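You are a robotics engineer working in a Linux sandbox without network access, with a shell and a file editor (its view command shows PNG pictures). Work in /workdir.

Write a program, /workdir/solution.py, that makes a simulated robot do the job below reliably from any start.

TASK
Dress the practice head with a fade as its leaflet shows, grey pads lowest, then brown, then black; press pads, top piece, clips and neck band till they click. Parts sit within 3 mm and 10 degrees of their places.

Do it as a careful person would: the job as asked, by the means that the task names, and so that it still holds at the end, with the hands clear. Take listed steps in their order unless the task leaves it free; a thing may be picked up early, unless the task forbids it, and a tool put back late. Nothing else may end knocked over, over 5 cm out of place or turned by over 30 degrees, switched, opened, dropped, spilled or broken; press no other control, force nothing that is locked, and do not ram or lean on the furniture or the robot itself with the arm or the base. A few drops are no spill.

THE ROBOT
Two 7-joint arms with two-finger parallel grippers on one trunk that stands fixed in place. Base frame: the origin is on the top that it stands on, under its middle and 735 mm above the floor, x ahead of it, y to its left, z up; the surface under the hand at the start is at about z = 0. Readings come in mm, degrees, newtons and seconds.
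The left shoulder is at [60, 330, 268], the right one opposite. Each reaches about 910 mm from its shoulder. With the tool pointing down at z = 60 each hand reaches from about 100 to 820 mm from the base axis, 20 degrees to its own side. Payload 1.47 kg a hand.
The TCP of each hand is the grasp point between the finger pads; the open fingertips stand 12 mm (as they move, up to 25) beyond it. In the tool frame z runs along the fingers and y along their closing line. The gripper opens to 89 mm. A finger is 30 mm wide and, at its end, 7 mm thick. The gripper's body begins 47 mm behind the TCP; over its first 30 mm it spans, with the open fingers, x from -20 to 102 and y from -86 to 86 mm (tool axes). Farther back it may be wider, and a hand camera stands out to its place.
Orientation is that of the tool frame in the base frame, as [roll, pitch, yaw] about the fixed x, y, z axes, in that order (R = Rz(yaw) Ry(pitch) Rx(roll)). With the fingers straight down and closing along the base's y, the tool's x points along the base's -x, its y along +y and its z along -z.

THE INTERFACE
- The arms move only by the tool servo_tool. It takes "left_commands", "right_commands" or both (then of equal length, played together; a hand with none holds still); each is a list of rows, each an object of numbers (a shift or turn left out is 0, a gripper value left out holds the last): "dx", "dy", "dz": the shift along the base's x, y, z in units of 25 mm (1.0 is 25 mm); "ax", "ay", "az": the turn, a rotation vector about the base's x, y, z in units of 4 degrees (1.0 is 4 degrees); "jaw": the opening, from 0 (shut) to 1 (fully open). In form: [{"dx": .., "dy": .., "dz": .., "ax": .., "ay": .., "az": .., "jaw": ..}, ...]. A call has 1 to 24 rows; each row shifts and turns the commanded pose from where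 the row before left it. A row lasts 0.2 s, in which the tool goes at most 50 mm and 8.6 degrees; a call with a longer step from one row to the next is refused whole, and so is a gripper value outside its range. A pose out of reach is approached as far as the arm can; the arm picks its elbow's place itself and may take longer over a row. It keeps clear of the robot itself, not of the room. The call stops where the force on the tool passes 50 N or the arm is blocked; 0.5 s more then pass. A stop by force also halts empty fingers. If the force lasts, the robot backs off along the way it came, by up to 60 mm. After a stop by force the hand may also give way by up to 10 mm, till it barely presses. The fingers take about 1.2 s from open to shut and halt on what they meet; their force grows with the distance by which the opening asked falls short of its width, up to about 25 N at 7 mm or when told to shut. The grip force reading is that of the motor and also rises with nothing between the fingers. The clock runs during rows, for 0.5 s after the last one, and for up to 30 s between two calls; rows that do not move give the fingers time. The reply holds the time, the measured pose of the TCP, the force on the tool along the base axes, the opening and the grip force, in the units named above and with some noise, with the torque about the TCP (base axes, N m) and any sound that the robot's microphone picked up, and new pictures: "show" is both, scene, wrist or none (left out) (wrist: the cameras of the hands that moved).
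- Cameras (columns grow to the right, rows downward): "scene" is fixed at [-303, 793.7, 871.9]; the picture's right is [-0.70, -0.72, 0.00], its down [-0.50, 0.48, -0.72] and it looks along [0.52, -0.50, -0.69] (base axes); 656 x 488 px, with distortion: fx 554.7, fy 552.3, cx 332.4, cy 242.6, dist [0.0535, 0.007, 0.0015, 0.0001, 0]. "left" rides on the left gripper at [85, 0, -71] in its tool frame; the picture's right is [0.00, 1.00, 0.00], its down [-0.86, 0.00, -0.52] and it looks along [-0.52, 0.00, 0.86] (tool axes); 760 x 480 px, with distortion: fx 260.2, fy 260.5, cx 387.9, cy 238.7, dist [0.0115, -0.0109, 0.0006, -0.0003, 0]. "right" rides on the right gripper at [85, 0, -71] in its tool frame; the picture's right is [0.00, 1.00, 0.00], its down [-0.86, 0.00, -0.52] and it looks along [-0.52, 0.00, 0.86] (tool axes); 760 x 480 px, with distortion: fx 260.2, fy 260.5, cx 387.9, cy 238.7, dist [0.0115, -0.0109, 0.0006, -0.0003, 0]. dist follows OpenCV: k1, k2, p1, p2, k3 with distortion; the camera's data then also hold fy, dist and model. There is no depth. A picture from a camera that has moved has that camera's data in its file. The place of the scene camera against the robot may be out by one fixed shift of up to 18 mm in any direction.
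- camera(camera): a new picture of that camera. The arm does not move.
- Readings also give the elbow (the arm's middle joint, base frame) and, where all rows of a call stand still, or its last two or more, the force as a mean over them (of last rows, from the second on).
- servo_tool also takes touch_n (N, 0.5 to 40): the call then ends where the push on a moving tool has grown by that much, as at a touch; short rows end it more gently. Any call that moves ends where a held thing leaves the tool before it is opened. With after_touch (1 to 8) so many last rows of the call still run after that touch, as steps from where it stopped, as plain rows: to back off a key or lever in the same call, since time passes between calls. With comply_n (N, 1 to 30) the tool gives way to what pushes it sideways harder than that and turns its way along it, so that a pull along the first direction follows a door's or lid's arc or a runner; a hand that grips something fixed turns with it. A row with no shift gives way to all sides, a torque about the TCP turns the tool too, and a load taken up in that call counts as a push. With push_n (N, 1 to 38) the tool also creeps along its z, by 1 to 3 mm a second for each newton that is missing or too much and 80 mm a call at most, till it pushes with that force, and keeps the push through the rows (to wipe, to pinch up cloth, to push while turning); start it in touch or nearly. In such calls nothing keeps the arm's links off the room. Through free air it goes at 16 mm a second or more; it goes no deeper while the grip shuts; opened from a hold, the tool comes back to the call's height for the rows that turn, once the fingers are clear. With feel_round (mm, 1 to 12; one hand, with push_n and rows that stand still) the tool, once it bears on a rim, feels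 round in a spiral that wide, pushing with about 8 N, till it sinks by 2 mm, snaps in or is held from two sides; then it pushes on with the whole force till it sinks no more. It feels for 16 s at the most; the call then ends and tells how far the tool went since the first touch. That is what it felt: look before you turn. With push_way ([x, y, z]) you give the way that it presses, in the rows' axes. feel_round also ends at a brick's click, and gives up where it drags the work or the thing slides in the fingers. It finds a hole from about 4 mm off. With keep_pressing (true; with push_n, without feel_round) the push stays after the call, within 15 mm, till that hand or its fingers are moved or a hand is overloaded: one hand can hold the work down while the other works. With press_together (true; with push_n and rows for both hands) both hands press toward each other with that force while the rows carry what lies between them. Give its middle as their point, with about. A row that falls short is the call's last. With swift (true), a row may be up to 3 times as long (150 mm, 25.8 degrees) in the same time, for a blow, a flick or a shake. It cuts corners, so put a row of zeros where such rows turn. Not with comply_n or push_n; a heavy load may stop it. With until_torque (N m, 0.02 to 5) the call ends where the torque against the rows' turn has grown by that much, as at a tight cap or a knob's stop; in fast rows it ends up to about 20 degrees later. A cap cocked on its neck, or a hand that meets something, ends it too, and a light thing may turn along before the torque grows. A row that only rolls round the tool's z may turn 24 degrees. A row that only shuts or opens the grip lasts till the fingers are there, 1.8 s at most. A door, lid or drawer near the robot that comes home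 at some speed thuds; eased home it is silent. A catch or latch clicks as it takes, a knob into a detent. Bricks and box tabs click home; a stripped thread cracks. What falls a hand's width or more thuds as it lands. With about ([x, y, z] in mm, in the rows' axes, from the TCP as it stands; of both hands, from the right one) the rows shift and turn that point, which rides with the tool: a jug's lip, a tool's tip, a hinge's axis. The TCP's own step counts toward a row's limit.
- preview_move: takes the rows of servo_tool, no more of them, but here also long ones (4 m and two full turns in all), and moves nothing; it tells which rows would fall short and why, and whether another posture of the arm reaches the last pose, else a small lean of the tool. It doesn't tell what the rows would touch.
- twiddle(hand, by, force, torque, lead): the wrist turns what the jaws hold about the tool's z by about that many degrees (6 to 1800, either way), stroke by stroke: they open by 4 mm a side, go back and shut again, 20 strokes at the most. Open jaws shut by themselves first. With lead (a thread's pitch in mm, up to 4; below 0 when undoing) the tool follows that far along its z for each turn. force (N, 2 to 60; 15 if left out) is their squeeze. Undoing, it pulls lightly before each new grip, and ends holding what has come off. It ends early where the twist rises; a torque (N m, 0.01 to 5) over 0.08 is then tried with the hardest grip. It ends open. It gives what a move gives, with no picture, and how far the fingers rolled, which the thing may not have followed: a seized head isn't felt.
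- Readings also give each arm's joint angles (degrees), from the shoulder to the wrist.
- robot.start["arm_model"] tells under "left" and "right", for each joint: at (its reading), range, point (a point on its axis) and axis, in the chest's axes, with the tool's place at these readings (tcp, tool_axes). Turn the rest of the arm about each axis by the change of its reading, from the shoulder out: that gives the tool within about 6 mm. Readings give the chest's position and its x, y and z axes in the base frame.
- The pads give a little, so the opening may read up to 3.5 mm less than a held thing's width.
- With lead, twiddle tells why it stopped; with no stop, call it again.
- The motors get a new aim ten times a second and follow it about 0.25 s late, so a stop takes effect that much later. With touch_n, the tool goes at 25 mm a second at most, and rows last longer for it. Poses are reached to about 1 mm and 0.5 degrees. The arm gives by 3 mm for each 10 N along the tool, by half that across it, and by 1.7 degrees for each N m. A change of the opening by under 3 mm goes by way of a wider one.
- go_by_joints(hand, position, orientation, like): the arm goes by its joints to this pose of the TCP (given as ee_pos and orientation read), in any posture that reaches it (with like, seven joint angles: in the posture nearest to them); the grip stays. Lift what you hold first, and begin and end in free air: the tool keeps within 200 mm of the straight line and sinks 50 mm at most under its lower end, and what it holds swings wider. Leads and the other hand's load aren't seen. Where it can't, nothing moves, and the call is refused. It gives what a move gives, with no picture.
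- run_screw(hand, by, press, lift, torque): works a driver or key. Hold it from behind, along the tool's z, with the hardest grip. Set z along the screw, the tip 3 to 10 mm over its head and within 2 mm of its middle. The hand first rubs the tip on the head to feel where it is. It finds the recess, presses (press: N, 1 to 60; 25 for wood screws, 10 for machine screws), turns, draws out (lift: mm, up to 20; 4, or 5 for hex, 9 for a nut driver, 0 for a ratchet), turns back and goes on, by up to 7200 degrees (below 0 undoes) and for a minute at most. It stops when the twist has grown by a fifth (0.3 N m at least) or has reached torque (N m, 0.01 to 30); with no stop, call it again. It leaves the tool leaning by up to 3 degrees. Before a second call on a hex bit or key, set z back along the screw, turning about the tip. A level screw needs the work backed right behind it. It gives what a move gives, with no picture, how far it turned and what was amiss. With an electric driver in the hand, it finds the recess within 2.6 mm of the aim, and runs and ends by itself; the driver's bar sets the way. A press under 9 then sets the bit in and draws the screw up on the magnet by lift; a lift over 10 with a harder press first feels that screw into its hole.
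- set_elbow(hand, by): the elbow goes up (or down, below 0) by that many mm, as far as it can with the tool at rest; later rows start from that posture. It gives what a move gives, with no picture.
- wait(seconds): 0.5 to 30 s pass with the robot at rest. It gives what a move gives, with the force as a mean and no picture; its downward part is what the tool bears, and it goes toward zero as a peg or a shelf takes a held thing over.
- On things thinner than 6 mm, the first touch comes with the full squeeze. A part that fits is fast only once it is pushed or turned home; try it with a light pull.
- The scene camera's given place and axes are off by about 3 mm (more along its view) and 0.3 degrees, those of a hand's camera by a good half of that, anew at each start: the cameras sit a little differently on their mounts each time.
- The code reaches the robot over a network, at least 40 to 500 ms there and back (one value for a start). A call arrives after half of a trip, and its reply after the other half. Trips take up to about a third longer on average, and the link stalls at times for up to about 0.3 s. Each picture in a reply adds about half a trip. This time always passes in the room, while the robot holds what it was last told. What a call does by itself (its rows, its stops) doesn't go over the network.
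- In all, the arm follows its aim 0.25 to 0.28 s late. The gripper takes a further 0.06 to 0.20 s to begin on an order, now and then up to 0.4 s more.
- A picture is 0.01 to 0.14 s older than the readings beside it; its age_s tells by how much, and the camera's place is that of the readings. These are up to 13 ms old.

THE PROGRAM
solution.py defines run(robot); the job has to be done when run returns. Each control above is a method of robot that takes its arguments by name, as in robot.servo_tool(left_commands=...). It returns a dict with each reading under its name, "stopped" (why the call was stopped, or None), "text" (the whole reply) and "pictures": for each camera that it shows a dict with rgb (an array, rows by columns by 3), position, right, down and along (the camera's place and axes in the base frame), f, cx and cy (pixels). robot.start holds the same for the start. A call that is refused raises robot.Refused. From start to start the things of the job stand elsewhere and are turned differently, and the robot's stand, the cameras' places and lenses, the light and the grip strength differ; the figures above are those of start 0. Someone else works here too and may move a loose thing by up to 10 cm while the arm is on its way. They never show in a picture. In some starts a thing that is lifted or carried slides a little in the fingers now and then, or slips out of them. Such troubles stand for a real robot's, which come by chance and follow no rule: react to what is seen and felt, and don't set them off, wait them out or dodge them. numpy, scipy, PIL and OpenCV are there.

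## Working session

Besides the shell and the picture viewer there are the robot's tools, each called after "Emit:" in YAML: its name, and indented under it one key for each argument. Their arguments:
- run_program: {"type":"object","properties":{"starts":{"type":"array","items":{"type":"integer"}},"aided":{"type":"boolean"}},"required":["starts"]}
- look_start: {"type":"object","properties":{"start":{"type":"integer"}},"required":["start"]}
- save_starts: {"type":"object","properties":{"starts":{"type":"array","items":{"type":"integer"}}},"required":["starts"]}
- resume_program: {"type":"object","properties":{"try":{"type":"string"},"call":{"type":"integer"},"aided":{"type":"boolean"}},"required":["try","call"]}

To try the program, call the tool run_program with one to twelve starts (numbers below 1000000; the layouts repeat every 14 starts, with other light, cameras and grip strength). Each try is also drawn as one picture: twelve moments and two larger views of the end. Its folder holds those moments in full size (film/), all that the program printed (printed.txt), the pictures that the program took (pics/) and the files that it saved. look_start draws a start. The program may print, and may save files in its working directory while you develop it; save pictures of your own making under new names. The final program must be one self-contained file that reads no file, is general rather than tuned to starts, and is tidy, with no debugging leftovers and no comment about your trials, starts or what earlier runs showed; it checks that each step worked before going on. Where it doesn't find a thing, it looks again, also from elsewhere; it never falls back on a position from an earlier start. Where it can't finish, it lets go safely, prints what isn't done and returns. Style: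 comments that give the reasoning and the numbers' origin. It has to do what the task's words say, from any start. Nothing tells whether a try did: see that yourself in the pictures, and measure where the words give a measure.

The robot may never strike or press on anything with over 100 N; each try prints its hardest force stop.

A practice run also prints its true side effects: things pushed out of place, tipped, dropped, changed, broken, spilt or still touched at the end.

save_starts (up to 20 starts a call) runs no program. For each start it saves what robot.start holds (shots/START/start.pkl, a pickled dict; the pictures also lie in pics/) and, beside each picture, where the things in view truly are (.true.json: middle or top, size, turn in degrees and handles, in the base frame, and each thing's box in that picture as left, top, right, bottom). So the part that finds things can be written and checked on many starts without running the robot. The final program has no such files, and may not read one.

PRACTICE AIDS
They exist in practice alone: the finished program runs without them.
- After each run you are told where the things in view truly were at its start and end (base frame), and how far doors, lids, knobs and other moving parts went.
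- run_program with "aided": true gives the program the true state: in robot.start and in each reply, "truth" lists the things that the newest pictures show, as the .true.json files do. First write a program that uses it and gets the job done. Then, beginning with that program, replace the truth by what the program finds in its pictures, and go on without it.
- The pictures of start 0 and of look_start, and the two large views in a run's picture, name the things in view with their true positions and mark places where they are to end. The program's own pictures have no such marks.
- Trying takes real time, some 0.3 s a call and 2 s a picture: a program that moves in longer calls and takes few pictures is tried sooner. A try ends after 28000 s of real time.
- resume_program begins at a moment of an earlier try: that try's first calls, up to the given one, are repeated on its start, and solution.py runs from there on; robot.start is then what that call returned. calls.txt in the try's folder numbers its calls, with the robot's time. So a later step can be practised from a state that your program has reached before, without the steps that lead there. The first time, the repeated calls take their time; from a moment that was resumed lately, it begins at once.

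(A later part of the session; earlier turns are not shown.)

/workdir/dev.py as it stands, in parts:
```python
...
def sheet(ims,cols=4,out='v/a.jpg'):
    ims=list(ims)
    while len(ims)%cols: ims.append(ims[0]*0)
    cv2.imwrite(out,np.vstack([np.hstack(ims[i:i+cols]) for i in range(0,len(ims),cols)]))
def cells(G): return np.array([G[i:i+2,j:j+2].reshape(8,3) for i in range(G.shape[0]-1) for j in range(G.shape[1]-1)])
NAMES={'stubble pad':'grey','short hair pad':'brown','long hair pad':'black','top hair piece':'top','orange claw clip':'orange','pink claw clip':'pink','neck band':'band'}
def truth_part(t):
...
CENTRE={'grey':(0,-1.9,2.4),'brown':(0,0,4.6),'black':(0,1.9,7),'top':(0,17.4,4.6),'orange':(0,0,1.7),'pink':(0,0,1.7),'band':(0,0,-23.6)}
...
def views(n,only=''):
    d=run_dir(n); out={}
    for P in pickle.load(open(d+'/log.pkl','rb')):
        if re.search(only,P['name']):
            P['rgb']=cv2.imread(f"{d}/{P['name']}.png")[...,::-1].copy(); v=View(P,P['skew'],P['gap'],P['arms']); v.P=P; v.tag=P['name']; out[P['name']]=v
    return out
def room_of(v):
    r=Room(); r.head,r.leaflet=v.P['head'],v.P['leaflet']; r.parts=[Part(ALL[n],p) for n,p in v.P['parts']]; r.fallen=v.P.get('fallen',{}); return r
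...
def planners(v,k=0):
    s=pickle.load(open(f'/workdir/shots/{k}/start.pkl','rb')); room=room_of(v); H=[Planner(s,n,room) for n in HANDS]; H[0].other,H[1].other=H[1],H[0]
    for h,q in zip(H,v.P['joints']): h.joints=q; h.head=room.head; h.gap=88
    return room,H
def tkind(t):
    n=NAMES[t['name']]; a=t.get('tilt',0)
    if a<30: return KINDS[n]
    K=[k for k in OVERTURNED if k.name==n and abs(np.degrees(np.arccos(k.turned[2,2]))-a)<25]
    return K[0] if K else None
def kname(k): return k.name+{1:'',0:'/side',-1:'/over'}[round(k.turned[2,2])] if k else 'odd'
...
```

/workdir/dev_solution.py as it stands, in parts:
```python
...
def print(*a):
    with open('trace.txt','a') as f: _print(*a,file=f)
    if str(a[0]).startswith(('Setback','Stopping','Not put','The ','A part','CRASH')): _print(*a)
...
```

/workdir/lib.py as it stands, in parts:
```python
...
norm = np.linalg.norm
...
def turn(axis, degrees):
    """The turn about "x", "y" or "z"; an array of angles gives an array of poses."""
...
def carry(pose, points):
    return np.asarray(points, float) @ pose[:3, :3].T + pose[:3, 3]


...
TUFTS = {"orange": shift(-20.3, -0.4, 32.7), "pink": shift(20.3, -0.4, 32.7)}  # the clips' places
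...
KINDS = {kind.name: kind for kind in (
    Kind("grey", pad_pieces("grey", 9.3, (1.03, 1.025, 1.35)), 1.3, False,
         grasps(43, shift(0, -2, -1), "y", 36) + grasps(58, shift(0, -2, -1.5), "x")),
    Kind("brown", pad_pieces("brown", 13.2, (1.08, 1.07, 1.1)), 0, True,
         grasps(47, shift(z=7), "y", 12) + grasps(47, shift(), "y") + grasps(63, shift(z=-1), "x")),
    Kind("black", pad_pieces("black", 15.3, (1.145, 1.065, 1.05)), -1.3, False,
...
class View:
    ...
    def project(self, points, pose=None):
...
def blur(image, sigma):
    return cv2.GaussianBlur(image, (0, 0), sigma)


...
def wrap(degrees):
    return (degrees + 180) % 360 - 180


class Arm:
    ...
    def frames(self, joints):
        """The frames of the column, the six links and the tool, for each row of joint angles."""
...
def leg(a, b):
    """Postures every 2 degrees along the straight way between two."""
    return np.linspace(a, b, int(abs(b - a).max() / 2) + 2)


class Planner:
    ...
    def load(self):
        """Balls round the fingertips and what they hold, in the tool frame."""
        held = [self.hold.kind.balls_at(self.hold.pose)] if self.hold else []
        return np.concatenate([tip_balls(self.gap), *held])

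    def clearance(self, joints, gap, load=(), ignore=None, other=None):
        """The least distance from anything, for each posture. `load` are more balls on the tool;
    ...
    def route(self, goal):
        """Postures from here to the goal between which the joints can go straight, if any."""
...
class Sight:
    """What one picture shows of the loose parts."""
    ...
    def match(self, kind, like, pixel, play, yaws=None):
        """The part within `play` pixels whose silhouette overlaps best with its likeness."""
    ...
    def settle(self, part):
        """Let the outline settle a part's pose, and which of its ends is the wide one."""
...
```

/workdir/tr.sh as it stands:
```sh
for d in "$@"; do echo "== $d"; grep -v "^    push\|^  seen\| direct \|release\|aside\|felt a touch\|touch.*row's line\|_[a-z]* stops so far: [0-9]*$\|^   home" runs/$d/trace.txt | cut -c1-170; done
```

```bash
cd /workdir && sh tr.sh 022_start17 | grep -v REFUSED | tail -n +8 | head -60; sh tr.sh 022_start19 | tail -n 28; ls runs/022_start19/*.png | tail -62 | cut -d/ -f3 | tr '\n' ' '
```

```text
  lost at [261.3 214.2 166. ] 0.0 t 266.1
Setback: the brown pad slipped out of the fingers.
  slid [ 4.2 -2.4 -5.4] 0.19 0.05 4.3 60 264_carry_to
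  slid [ 4.6 -2.7 -5.5] 0.21 0.06 4.58 60 267_set_on
black left RELAY w 48.5 lean 0 cost 0 merit -19 [328.7 376.5  10.3] t 534.2 call 302
black left RELAY w 62 lean 0 cost 0 merit -11 [330.3 378.4  10.3] t 539.2 call 305
The test drops the black pad at [422. -41. 335.] tilt 29
  lost at [421.4 -40.5 334.8] 0.0 t 609.9
Setback: the black pad slipped out of the fingers.
The test drops the top piece at [543.  58. 274.] tilt 24
    # 394 servo_tool heard: thud
  lost at [543.   58.1 273.3] 0.0 t 697.1
Setback: the top piece slipped out of the fingers.
top right RELAY w 50 lean 12 cost 19 merit -59 [516.2  26.2  23.6] t 705.0 call 398
Setback: no hand can get at the top piece.
top left RELAY w 50 lean -36 cost 22 merit -43 [518.3  28.4  23.6] t 736.6 call 412
Setback: no hand can get at the top piece.
top left RELAY w 50 lean -36 cost 22 merit -45 [518.6  22.3  23.6] t 751.3 call 420
top left RELAY w 50 lean 50 cost 30 merit -40 [517.7  22.8  23.6] t 759.1 call 425
Setback: the top piece touched something above the table.
    # 442 go_by_joints heard: thud | stopped (left hand): the held thing left the tool; the commanded pose is now the measured one
  lost at [318.5 258.9 126.8] 0.0 t 789.3
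Setback: the top piece slipped out of the fingers.
Setback: the top piece didn't show clearly where it was expected.
  slid [0. 0. 0.] 0.3 0.3 0.0 105 466_set_on
The test drops the orange clip at [ 433. -251.  176.] tilt 5
    # 489 servo_tool heard: thud
  lost at [ 433.2 -250.2  175.9] 0.0 t 869.9
Setback: the orange clip slipped out of the fingers.
orange/side right RELAY w 42 lean 0 cost 0 merit -8 [ 421.5 -293.7    8.4] t 884.0 call 498
orange/side right RELAY w 42 lean 0 cost 0 merit -0 [ 421.3 -293.7    8.4] t 886.8 call 501
    # 509 servo_tool heard: thud
  meeting -18 17 (array([-11.1, -19.5,  32.6, 122.5,  55.4,  84.5, -46.6]), array([ 39.3,  13.7, -50.2, 101.4, -48.1, 107.7, -10.7]))
    # 510 go_by_joints stopped (right hand): the held thing left the tool; the commanded pose is now the measured one
  lost at [ 417.9 -294.1  117.4] 0.2 t 905.6
Setback: the orange clip slipped out of the fingers.
orange/side right RELAY w 42 lean 0 cost 0 merit -19 [ 463.1 -283.3    8.4] t 910.8 call 513
orange/side right RELAY w 42 lean 0 cost 0 merit -5 [ 462.  -283.6    8.4] t 918.3 call 517
  meeting -18 17 (array([ 66.2, -20. , -32.4, 125. ,  36.8,  68. , -33.3]), array([ 37. ,  13. , -47.4, 101.4, -48.8, 108.2, -10.3]))
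  slid [ 1.4  3.2 -0.2] 0.34 0.15 6.7 11 546_put_down
  slid [1.5 0.3 0.8] 0.57 0.09 3.01 5 569_carry_to
  slid [2.5 1.3 2.5] 0.53 -0.33 3.49 5 572_set_on
    # 591 go_by_joints stopped (right hand): the held thing left the tool; the commanded pose is now the measured one
  lost at [ 442.  -283.7  155.1] 0.0 t 1057.1
Setback: the pink clip slipped out of the fingers.
pink/side left RELAY w 42 lean 0 cost 0 merit -13 [ 362.7 -309.     8.4] t 1061.7 call 594
pink/side left RELAY w 42 lean 0 cost 0 merit -5 [ 362.5 -309.1    8.4] t 1076.4 call 601
  meeting -19 17 (array([-16.8, -30.3, -14.1, 136.9, -54.8,  59. ,  53.6]), array([-17.8,  -0.6,  27.5,  99.7,  46.2, 106.7,   0.3]))
Setback: the neck band didn't show clearly where it was expected.
Setback: the neck band didn't show clearly where it was expected.
Setback: the neck band didn't show clearly where it was expected.
Setback: the neck band didn't show clearly where it was expected.
Setback: the neck band didn't show clearly where it was expected.
Setback: the neck band didn't show clearly where it was expected.
Setback: the neck band didn't show clearly where it was expected.
Stopping: dev.
Not put on: neck band.
POSTURE [ 133.2   44.7 -116.9  129.3   10.8  120.1  129.8] [ 137.6   39.2 -118.8  129.5    9.4  119.1  135.1]
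POSTURE [-93.7 -81.7  52.  151.1  61.2 112.   36.5] [-97.6 -86.2  52.  150.6  62.8 116.8  34. ]
POSTURE [ 122.6   31.1 -122.4  128.7   12.8   87.7  139.5] [ 129.    26.4 -126.5  128.7    8.8   86.9  144. ]
Setback: no top piece is to be seen.
POSTURE [-114.3   52.4  142.6  150.6  150.4  -76.8  -97.2] [-119.2   48.8  144.   149.9  152.7  -74.6 -102. ]
Setback: no top piece is to be seen.
Setback: no top piece is to be seen.
    REFUSED 910 go_by_joints it found no way there; nothing moved [ 142.   85. -137.  149.   31.  126.  142.] [ 145. -214.  238.]
    REFUSED 912 go_by_joints it found no way there; nothing moved [ 142.   85. -137.  149.   31.  126.  142.] [ 145. -214.  238.]
    REFUSED 914 go_by_joints it found no way there; nothing moved [ 142.   85. -137.  149.   31.  126.  142.] [ 145. -214.  238.]
    REFUSED 915 go_by_joints it found no way there; nothing moved [ 137.   84. -138.  146.   32.  128.  133.] [ 152. -208.  247.]
    REFUSED 916 go_by_joints it found no way there; nothing moved [ 142.   85. -137.  149.   31.  126.  142.] [ 145. -214.  238.]
    REFUSED 917 go_by_joints it found no way there; nothing moved [ 137.   84. -138.  146.   32.  128.  133.] [ 152. -208.  247.]
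    REFUSED 919 go_by_joints it found no way there; nothing moved [ 137.   84. -138.  146.   32.  128.  133.] [ 152. -208.  247.]
    REFUSED 920 go_by_joints it found no way there; nothing moved [ 134.   85. -137.  145.   32.  130.  128.] [ 154. -206.  250.]
    REFUSED 921 go_by_joints it found no way there; nothing moved [ 142.   85. -137.  149.   31.  126.  142.] [ 145. -214.  238.]
    REFUSED 922 go_by_joints it found no way there; nothing moved [ 136.   85. -137.  146.   32.  129.  133.] [ 150. -209.  246.]
    REFUSED 923 go_by_joints it found no way there; nothing moved [ 134.   86. -137.  145.   32.  130.  129.] [ 153. -206.  249.]
    REFUSED 924 go_by_joints it found no way there; nothing moved [ 133.   86. -137.  145.   32.  131.  127.] [ 154. -205.  251.]
    REFUSED 925 go_by_joints it found no way there; nothing moved [ 142.   85. -137.  149.   31.  126.  142.] [ 145. -214.  238.]
    REFUSED 926 go_by_joints it found no way there; nothing moved [ 136.   85. -137.  146.   32.  129.  133.] [ 150. -209.  246.]
    REFUSED 927 go_by_joints it found no way there; nothing moved [ 134.   86. -137.  145.   32.  130.  129.] [ 153. -206.  249.]
    REFUSED 928 go_by_joints it found no way there; nothing moved [ 133.   86. -137.  145.   32.  131.  127.] [ 154. -205.  251.]
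Setback: the right arm found no way.
Stopping: dev.
  NO ROUTE [[131.0, 86.0, -137.0, 144.0, 32.0, 131.0, 124.0], [-115.0, -20.0, 0.0, 115.0, 0.0, 85.0, 0.0]]
The right hand stays where it is: the right arm found no way.
Not put on: top piece, orange clip, pink clip, neck band.
567_search.png 572_search.png 578_search.png 608_search.png 612_search.png 619_search.png 622_search.png 627_search.png 632_search.png 639_search.png 647_search.png 652_search.png 657_search.png 663_search.png 669_search.png 675_search.png 680_search.png 683_search.png 686_search.png 690_search.png 693_search.png 699_search.png 702_search.png 707_search.png 712_search.png 718_search.png 723_search.png 727_search.png 733_search.png 740_search.png 747_search.png 752_search.png 756_search.png 759_search.png 763_search.png 768_search.png 772_search.png 778_search.png 782_search.png 788_search.png 794_search.png 802_search.png 809_search.png 815_search.png 822_search.png 829_search.png 835_search.png 841_search.png 844_search.png 848_search.png 851_search.png 856_search.png 860_search.png 867_search.png 870_search.png 875_search.png 880_search.png 887_search.png 895_search.png 900_search.png 905_search.png film.png 
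```

```bash
cd /workdir && cat > t1.py <<'E'
from dev import *
for n,v in views('22.19','search|measure').items():
    if int(n[:3])<440: continue
    for t in v.P['truth'] or []:
        if t['name']=='top hair piece' and norm(t['centre']-v.place)<400: print(n,t['centre'],t.get('tilt'),t['yaw'],norm(t['centre']-v.place).round(),v.project(t['centre']).round())
E
python t1.py | head -12
```

```text
447_search [368.0, 8.0, 22.0] 143 -93.0 395.0 [213. 275.]
450_search [368.0, 8.0, 22.0] 143 -93.0 317.0 [379. 215.]
460_search [368.0, 8.0, 22.0] 143 -93.0 377.0 [431. 351.]
479_search [368.0, 8.0, 22.0] 143 -93.0 376.0 [555. 149.]
530_search [368.0, 8.0, 22.0] 143 -93.0 363.0 [283.  74.]
533_search [368.0, 8.0, 22.0] 143 -93.0 319.0 [407. 224.]
544_search [368.0, 8.0, 22.0] 143 -93.0 371.0 [295. 320.]
608_search [368.0, 8.0, 22.0] 143 -93.0 385.0 [565. 221.]
612_search [368.0, 8.0, 22.0] 143 -93.0 321.0 [412. 235.]
619_search [368.0, 8.0, 22.0] 143 -93.0 381.0 [362.  -8.]
622_search [368.0, 8.0, 22.0] 143 -93.0 344.0 [271. 177.]
690_search [368.0, 8.0, 22.0] 143 -93.0 397.0 [552. 294.]
```

```bash
cd /workdir && cat > t1.py <<'E'
from dev import *
ims=[]; K=KINDS['top']
for n,v in views('22.19','447|450|460|533|544|612').items():
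    t=[t for t in v.P['truth'] if t['name']=='top hair piece'][0]; u=v.project(t['centre']); S=Sight(v,room_of(v)); h=60
    cut=lambda im:cv2.resize(cv2.getRectSubPix(im.astype(np.uint8),(2*h,2*h),tuple(u)),(240,240),interpolation=cv2.INTER_CUBIC)
    L=S.likeness; lk=sum(L[c+' back'][...,None]*np.array(x) for c,x in dict(grey=(200,200,200),brown=(20,80,160),black=(0,130,0)).items())+40*S.open[...,None]+L['black'][...,None]*[100,0,0]
    ims.append(np.vstack([cut(255*(v.rgb[...,::-1]/255)**.7),cut(lk.clip(0,255))]))
print(t); sheet(ims,6)
ims=[]
for n,v in views('22.14','measure').items():
    for t in v.P['truth']:
        if t['name']=='stubble pad' and abs(t['centre'][1]-16)<5 and t['centre'][2]<30:
            u=v.project(t['centre']); h=70; print(n,t); ims.append(cv2.resize(cv2.getRectSubPix((255*(v.rgb[...,::-1]/255)**.7).astype(np.uint8),(2*h,2*h),tuple(u)),(240,240),interpolation=cv2.INTER_CUBIC))
a=cv2.imread('v/a.jpg'); sheet(ims[:6],6); cv2.imwrite('v/a.jpg',np.vstack([a,cv2.imread('v/a.jpg')]))
E
python t1.py | head -4
```

```text
{'name': 'top hair piece', 'centre': [368.0, 8.0, 22.0], 'size': [129.0, 104.0, 56.0], 'yaw': -93.0, 'tilt': 143, 'foot_top_z': [-32.0, 75.0]}
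106_measure {'name': 'stubble pad', 'centre': [384.0, 16.0, 15.0], 'size': [60.0, 43.0, 15.0], 'yaw': -10.0, 'tilt': 25, 'foot_top_z': [-1.0, 31.0]}
130_measure {'name': 'stubble pad', 'centre': [384.0, 16.0, 15.0], 'size': [60.0, 43.0, 15.0], 'yaw': -10.0, 'tilt': 25, 'foot_top_z': [-1.0, 31.0]}
159_measure {'name': 'stubble pad', 'centre': [384.0, 16.0, 15.0], 'size': [60.0, 43.0, 15.0], 'yaw': -10.0, 'tilt': 25, 'foot_top_z': [-1.0, 31.0]}
```

View /workdir/v/a.jpg

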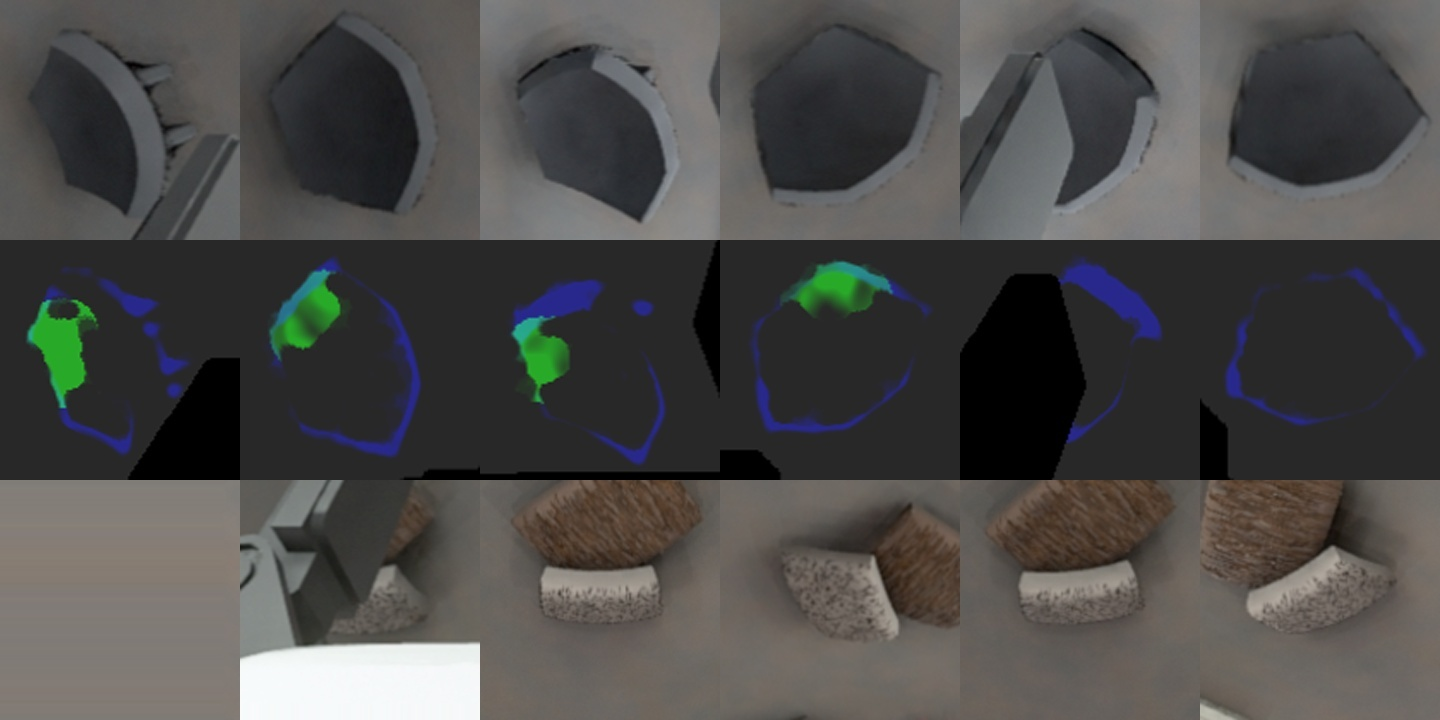

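```bash
cd /workdir && cat > t_clip.py <<'E'
from dev import *
import sys
R=[]
for r in sys.argv[1:]:
  for n,v in views(r,'measure|pick_up').items():
    if v.P['gap']<25 or v.P['hold'] or not v.P['truth'] or v.P['head'] is None: continue
    for t in v.P['truth']:
        if NAMES.get(t['name']) not in TUFTS or t['centre'][2]>30 or norm(t['centre']-v.place)>235 or norm(v.project(t['centre'])-v.middle)>70 or norm(v.tool[:3,3]-t['centre'])<40: continue
        room=room_of(v); room.fallen=set(TUFTS); S=Sight(v,room); k=tkind(t); u=v.project(t['centre'])
        M={kname(q):S.settle(S.match(q,S.likeness[k.colour],u,20)) for q in S.kinds if q.name==k.name}
        d=v.place-t['centre']; ob=np.degrees(np.arccos(d[2]/norm(d))); az=abs(wrap(2*(np.degrees(np.arctan2(d[1],d[0]))-t['yaw']))/2)
        o=max((m for m in M.values() if m.kind is not k),key=lambda m:m.trust); m=M[kname(k)]
        R.append((ob,'%s %s %s d %d ob %d az %d  lead trust %.2f ov %.2f fit %.2f vs %s'%(r,n[:6],kname(k),norm(d),ob,az,m.trust-o.trust,m.overlap-o.overlap,m.fit-o.fit,kname(o.kind))))
for _,s in sorted(R): print(s)
E
python t_clip.py 20.10 20.12 18.4 18.8 18.9 18.13 22.17 16.5 16.7
```

```text
20.12 390_pi pink d 169 ob 3 az 74  lead trust 0.06 ov -0.02 fit 0.20 vs pink/over
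18.8 409_pi pink d 172 ob 3 az 89  lead trust 0.05 ov -0.02 fit 0.17 vs pink/over
22.17 581_me pink d 198 ob 8 az 46  lead trust 0.04 ov 0.00 fit 0.10 vs pink/over
22.17 558_me orange d 198 ob 8 az 49  lead trust 0.07 ov 0.01 fit 0.13 vs orange/over
18.9 410_me pink d 200 ob 8 az 86  lead trust 0.10 ov -0.00 fit 0.25 vs pink/over
22.17 501_me orange/side d 198 ob 8 az 76  lead trust 0.28 ov 0.19 fit 0.22 vs orange
22.17 632_me pink d 198 ob 8 az 17  lead trust 0.06 ov 0.01 fit 0.13 vs pink/over
16.5 312_me orange d 201 ob 8 az 89  lead trust 0.12 ov 0.03 fit 0.24 vs orange/over
22.17 562_pi orange d 167 ob 8 az 86  lead trust 0.14 ov 0.02 fit 0.31 vs orange/over
18.9 387_me orange d 200 ob 8 az 2  lead trust 0.11 ov 0.03 fit 0.22 vs orange/over
16.7 385_me pink d 197 ob 8 az 86  lead trust 0.06 ov -0.01 fit 0.15 vs pink/over
16.5 326_me orange d 201 ob 8 az 50  lead trust 0.08 ov 0.04 fit 0.10 vs orange/over
22.17 517_me orange/side d 199 ob 8 az 37  lead trust 0.29 ov 0.19 fit 0.26 vs orange
18.13 378_me pink d 201 ob 9 az 1  lead trust 0.08 ov 0.01 fit 0.17 vs pink/over
18.4 478_me pink d 200 ob 9 az 89  lead trust 0.04 ov -0.04 fit 0.19 vs pink/over
22.17 601_me pink/side d 199 ob 9 az 18  lead trust 0.16 ov 0.03 fit 0.34 vs pink/over
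20.12 358_me orange d 202 ob 9 az 88  lead trust 0.09 ov 0.01 fit 0.20 vs orange/over
22.17 479_me orange d 199 ob 9 az 87  lead trust 0.09 ov 0.02 fit 0.16 vs orange/over
20.10 384_me pink d 201 ob 9 az 87  lead trust -0.00 ov -0.01 fit 0.03 vs pink/over
20.10 362_me orange d 201 ob 9 az 86  lead trust 0.08 ov -0.00 fit 0.19 vs orange/over
18.4 454_me orange d 200 ob 9 az 89  lead trust 0.11 ov 0.01 fit 0.25 vs orange/over
18.13 354_me orange d 201 ob 9 az 48  lead trust 0.06 ov 0.01 fit 0.13 vs orange/over
16.7 364_me orange d 197 ob 9 az 86  lead trust 0.11 ov 0.00 fit 0.27 vs orange/over
20.12 386_me pink d 199 ob 9 az 88  lead trust 0.03 ov 0.01 fit 0.05 vs pink/over
18.8 377_me orange d 200 ob 9 az 89  lead trust 0.06 ov 0.00 fit 0.15 vs orange/over
22.17 637_pi pink d 165 ob 19 az 88  lead trust 0.18 ov 0.03 fit 0.37 vs pink/over
16.7 368_pi orange d 166 ob 19 az 89  lead trust 0.17 ov 0.02 fit 0.38 vs orange/over
22.17 483_pi orange d 166 ob 20 az 88  lead trust 0.16 ov 0.05 fit 0.28 vs orange/over
16.7 389_pi pink d 165 ob 20 az 87  lead trust 0.09 ov 0.01 fit 0.22 vs pink/over
22.17 505_pi orange/side d 160 ob 29 az 6  lead trust 0.31 ov 0.16 fit 0.36 vs orange/over
22.17 522_pi orange/side d 161 ob 29 az 1  lead trust 0.25 ov 0.11 fit 0.31 vs orange/over
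22.17 605_pi pink/side d 161 ob 30 az 0  lead trust 0.19 ov 0.08 fit 0.29 vs pink/over
16.5 330_pi orange d 165 ob 41 az 89  lead trust 0.30 ov 0.14 fit 0.40 vs orange/over
20.10 366_pi orange d 166 ob 41 az 89  lead trust 0.22 ov 0.06 fit 0.40 vs orange/over
18.8 381_pi orange d 162 ob 42 az 88  lead trust 0.21 ov 0.04 fit 0.42 vs orange/over
18.4 483_pi pink d 163 ob 42 az 89  lead trust 0.27 ov 0.13 fit 0.34 vs pink/over
20.10 389_pi pink d 164 ob 42 az 89  lead trust 0.18 ov 0.03 fit 0.36 vs pink/over
18.13 359_pi orange d 165 ob 42 az 88  lead trust 0.22 ov 0.10 fit 0.30 vs orange/over
16.5 351_me pink d 198 ob 45 az 88  lead trust 0.23 ov 0.07 fit 0.42 vs pink/over
18.8 404_me pink d 205 ob 46 az 1  lead trust 0.12 ov 0.04 fit 0.21 vs pink/side
22.17 586_pi pink d 160 ob 52 az 89  lead trust 0.25 ov 0.07 fit 0.43 vs pink/over
18.9 415_pi pink d 163 ob 52 az 89  lead trust 0.29 ov 0.10 fit 0.47 vs pink/over
18.13 383_pi pink d 163 ob 52 az 88  lead trust 0.20 ov 0.04 fit 0.40 vs pink/over
18.4 459_pi orange d 161 ob 52 az 89  lead trust 0.18 ov 0.03 fit 0.40 vs orange/over
18.9 391_pi orange d 163 ob 64 az 89  lead trust 0.28 ov 0.11 fit 0.43 vs orange/over
16.5 355_pi pink d 161 ob 64 az 89  lead trust 0.34 ov 0.16 fit 0.40 vs pink/over
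20.12 363_pi orange d 164 ob 64 az 89  lead trust 0.34 ov 0.17 fit 0.43 vs orange/over
```

```bash
cd /workdir && cat > t1.py <<'E'
from dev import *
for n,v in views('22.19','447|450|460|533|612').items():
    t=[t for t in v.P['truth'] if t['name']=='top hair piece'][0]; x,y=v.project(t['centre']).round().astype(int); S=Sight(v,room_of(v)); busy=blur(abs(v.detail),1.2); T=v.tones
    ring=np.zeros(busy.shape,np.uint8); cv2.circle(ring,(int(x),int(y)),75,1,10); ring=(ring>0)&S.open
    print(n,T[y-8:y+8,x-20:x-4].mean((0,1))-np.median(T[ring],0),v.rgb[y-8:y+8,x-20:x-4].mean().round(),np.median(v.rgb[S.open]),(1000*np.array([busy[y-8:y+8,x-20:x-4].mean(),np.median(busy[ring]),np.median(busy[S.open])])).round(1))
    g=blur(v.rgb.mean(-1),3); print('   ',[(lo,(1000*np.median(busy[S.open&(g>lo)&(g<lo*1.3)])).round(1)) for lo in(20,30,45,60,80,100) if (S.open&(g>lo)&(g<lo*1.3)).sum()>200])
K=KINDS['top']; P=carry(turn('y',180),K.pieces)
for a in range(-50,-20,3):
    Q=carry(turn('x',a),P); print(a,Q[:-2,:,2].min().round(1),Q[-2:,:,2].min().round(1),(carry(turn('x',a)@turn('y',180),CENTRE['top'])[2]-Q[...,2].min()).round(1))
print(K.low,K.high)
E
python t1.py
```

```text
447_search [-0.92 -0.15  0.02] 16.0 53.0 [8.8 3.5 3.7]
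    [(20, np.float32(7.4)), (30, np.float32(5.0)), (45, np.float32(3.6)), (60, np.float32(3.1))]
450_search [-0.86 -0.14  0.02] 16.0 52.0 [8.4 3.6 3.7]
    [(20, np.float32(7.3)), (30, np.float32(4.9)), (45, np.float32(3.7)), (60, np.float32(3.1))]
460_search [-0.84 -0.14  0.02] 30.0 77.0 [7.2 2.8 3. ]
    [(20, np.float32(8.7)), (30, np.float32(7.6)), (45, np.float32(4.0)), (60, np.float32(3.2)), (80, np.float32(2.6)), (100, np.float32(2.4))]
533_search [-0.94 -0.16  0.02] 20.0 69.0 [7.7 3.  3. ]
    [(20, np.float32(7.3)), (30, np.float32(6.0)), (45, np.float32(3.8)), (60, np.float32(3.0)), (80, np.float32(2.5)), (100, np.float32(2.3))]
612_search [-0.91 -0.14  0.02] 24.0 80.0 [6.3 2.8 2.7]
    [(20, np.float32(7.0)), (30, np.float32(9.0)), (45, np.float32(3.9)), (60, np.float32(3.0)), (80, np.float32(2.4)), (100, np.float32(2.4))]
-50 -44.4 -32.3 28.1
-47 -42.0 -33.0 26.1
-44 -39.4 -33.6 24.1
-41 -36.8 -34.2 21.9
-38 -34.1 -34.6 20.2
-35 -31.3 -34.9 21.2
-32 -28.4 -35.1 22.0
-29 -25.4 -35.3 22.8
-26 -22.6 -35.3 23.6
-23 -20.2 -35.3 24.2
[-61.03 -32.95 -23.59] [61.03 62.72 31.7 ]
```

```bash
cd /workdir && cat > t1.py <<'E'
from dev import *
G,M=pickle.load(open('runs/022_start19/goes.pkl','rb'))
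v=list(views('22.19','^905').values())[0]; room,H=planners(v,5); h=H[1]
for g in G:
    if 900<=g['n']<=914 or g['n']>925:
        print(g['n'],g['hand'],g['a'].round(),g['b'].round(),None if g['got'] is None else g['got'].round(),h.clearance(np.array([g['a'],g['b']]),88,(),other=g['other']).round())
q=G[-1]['a']; print(h.arm.frames(q)[0,[4,5,7],:3,3].round().tolist(),h.arm.frames(q)[0,7,:3,2]); h.joints=q; H[0].joints=G[-1]['other']
print(h.clearance(leg(q,h.rest)[:25],88,h.load(),other=H[0].joints).round())
t=time.time(); print(h.route(h.rest),time.time()-t)
E
python t1.py; grep -n "NO ROUTE\|found no way\." runs/022_start19/trace.txt; grep -c POSTURE runs/022_start19/trace.txt
```

```text
901 right [-29. -34.   0. 148.  24.  67. -98.] [-115.  -20.    0.  115.    0.   85.    0.] [-112.  -20.   -2.  115.   -1.   85.    1.] [117. 182.]
902 left [115. -20.  -0. 115.  -0.  85.  -0.] [ 16. -33.   1. 134.   7.  89. -72.] [ 16. -33.   0. 134.   7.  88. -72.] [-90.  75.]
903 left [ 16. -33.   0. 134.   7.  88. -72.] [ -83.  -46.    2.  152.   15.   92. -144.] [ -78.  -46.   -2.  152.   13.   91. -141.] [75. 56.]
906 left [ -78.  -46.   -2.  152.   13.   91. -141.] [ 18. -33.  -1. 134.   6.  88. -71.] [ 19. -33.  -1. 134.   6.  88. -70.] [57. 74.]
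907 left [ 19. -33.  -1. 134.   6.  88. -70.] [115. -20.   0. 115.   0.  85.   0.] [113. -20.   2. 115.   0.  85.  -0.] [ 74. -90.]
908 right [-112.  -20.   -2.  115.   -1.   85.    1.] [  8.  19. -73. 124.  18. 107.  46.] [  7.  18. -71. 124.  17. 106.  46.] [182. 125.]
909 right [  7.  18. -71. 124.  17. 106.  46.] [ 128.   58. -143.  133.   36.  128.   91.] [ 124.   61. -142.  132.   37.  131.   87.] [125.  44.]
910 right [ 124.   61. -142.  132.   37.  131.   87.] [ 142.   85. -137.  149.   31.  126.  142.] None [34. 26.]
911 right [ 124.   61. -142.  132.   37.  131.   87.] [ 133.   73. -140.  141.   34.  128.  114.] [ 129.   75. -139.  140.   34.  131.  111.] [34. 17.]
912 right [ 129.   75. -139.  140.   34.  131.  111.] [ 142.   85. -137.  149.   31.  126.  142.] None [ 3. 26.]
913 right [ 129.   75. -139.  140.   34.  131.  111.] [ 135.   80. -138.  144.   33.  128.  126.] [ 132.   83. -138.  144.   33.  130.  123.] [ 3. 22.]
914 right [ 132.   83. -138.  144.   33.  130.  123.] [ 142.   85. -137.  149.   31.  126.  142.] None [ 8. 26.]
926 right [ 131.   86. -137.  144.   32.  131.  124.] [ 136.   85. -137.  146.   32.  129.  133.] None [ 5. 20.]
927 right [ 131.   86. -137.  144.   32.  131.  124.] [ 134.   86. -137.  145.   32.  130.  129.] None [ 5. 16.]
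928 right [ 131.   86. -137.  144.   32.  131.  124.] [ 133.   86. -137.  145.   32.  131.  127.] None [ 5. 10.]
[[-104.0, -89.0, 327.0], [192.0, -157.0, 504.0], [156.0, -204.0, 252.0]] [-0.39 -0.03 -0.92]
[  5.  -4. -11. -16. -20. -21. -20. -16. -10.  -3.   5.  13.  23.  33.  39.  46.  53.  60.  66.  68.  67.  66.  65.  65.  64.]
[array([ 157.14,   52.51, -142.14,  114.5 ,   -6.14,  126.23,  138.73]), array([-115.,  -20.,    0.,  115.,    0.,   85.,    0.])] 2.723738431930542
147:Setback: the right arm found no way.
171:Setback: the right arm found no way.
173:  NO ROUTE [[131.0, 86.0, -137.0, 144.0, 32.0, 131.0, 124.0], [-115.0, -20.0, 0.0, 115.0, 0.0, 85.0, 0.0]]
174:The right hand stays where it is: the right arm found no way.
5
```

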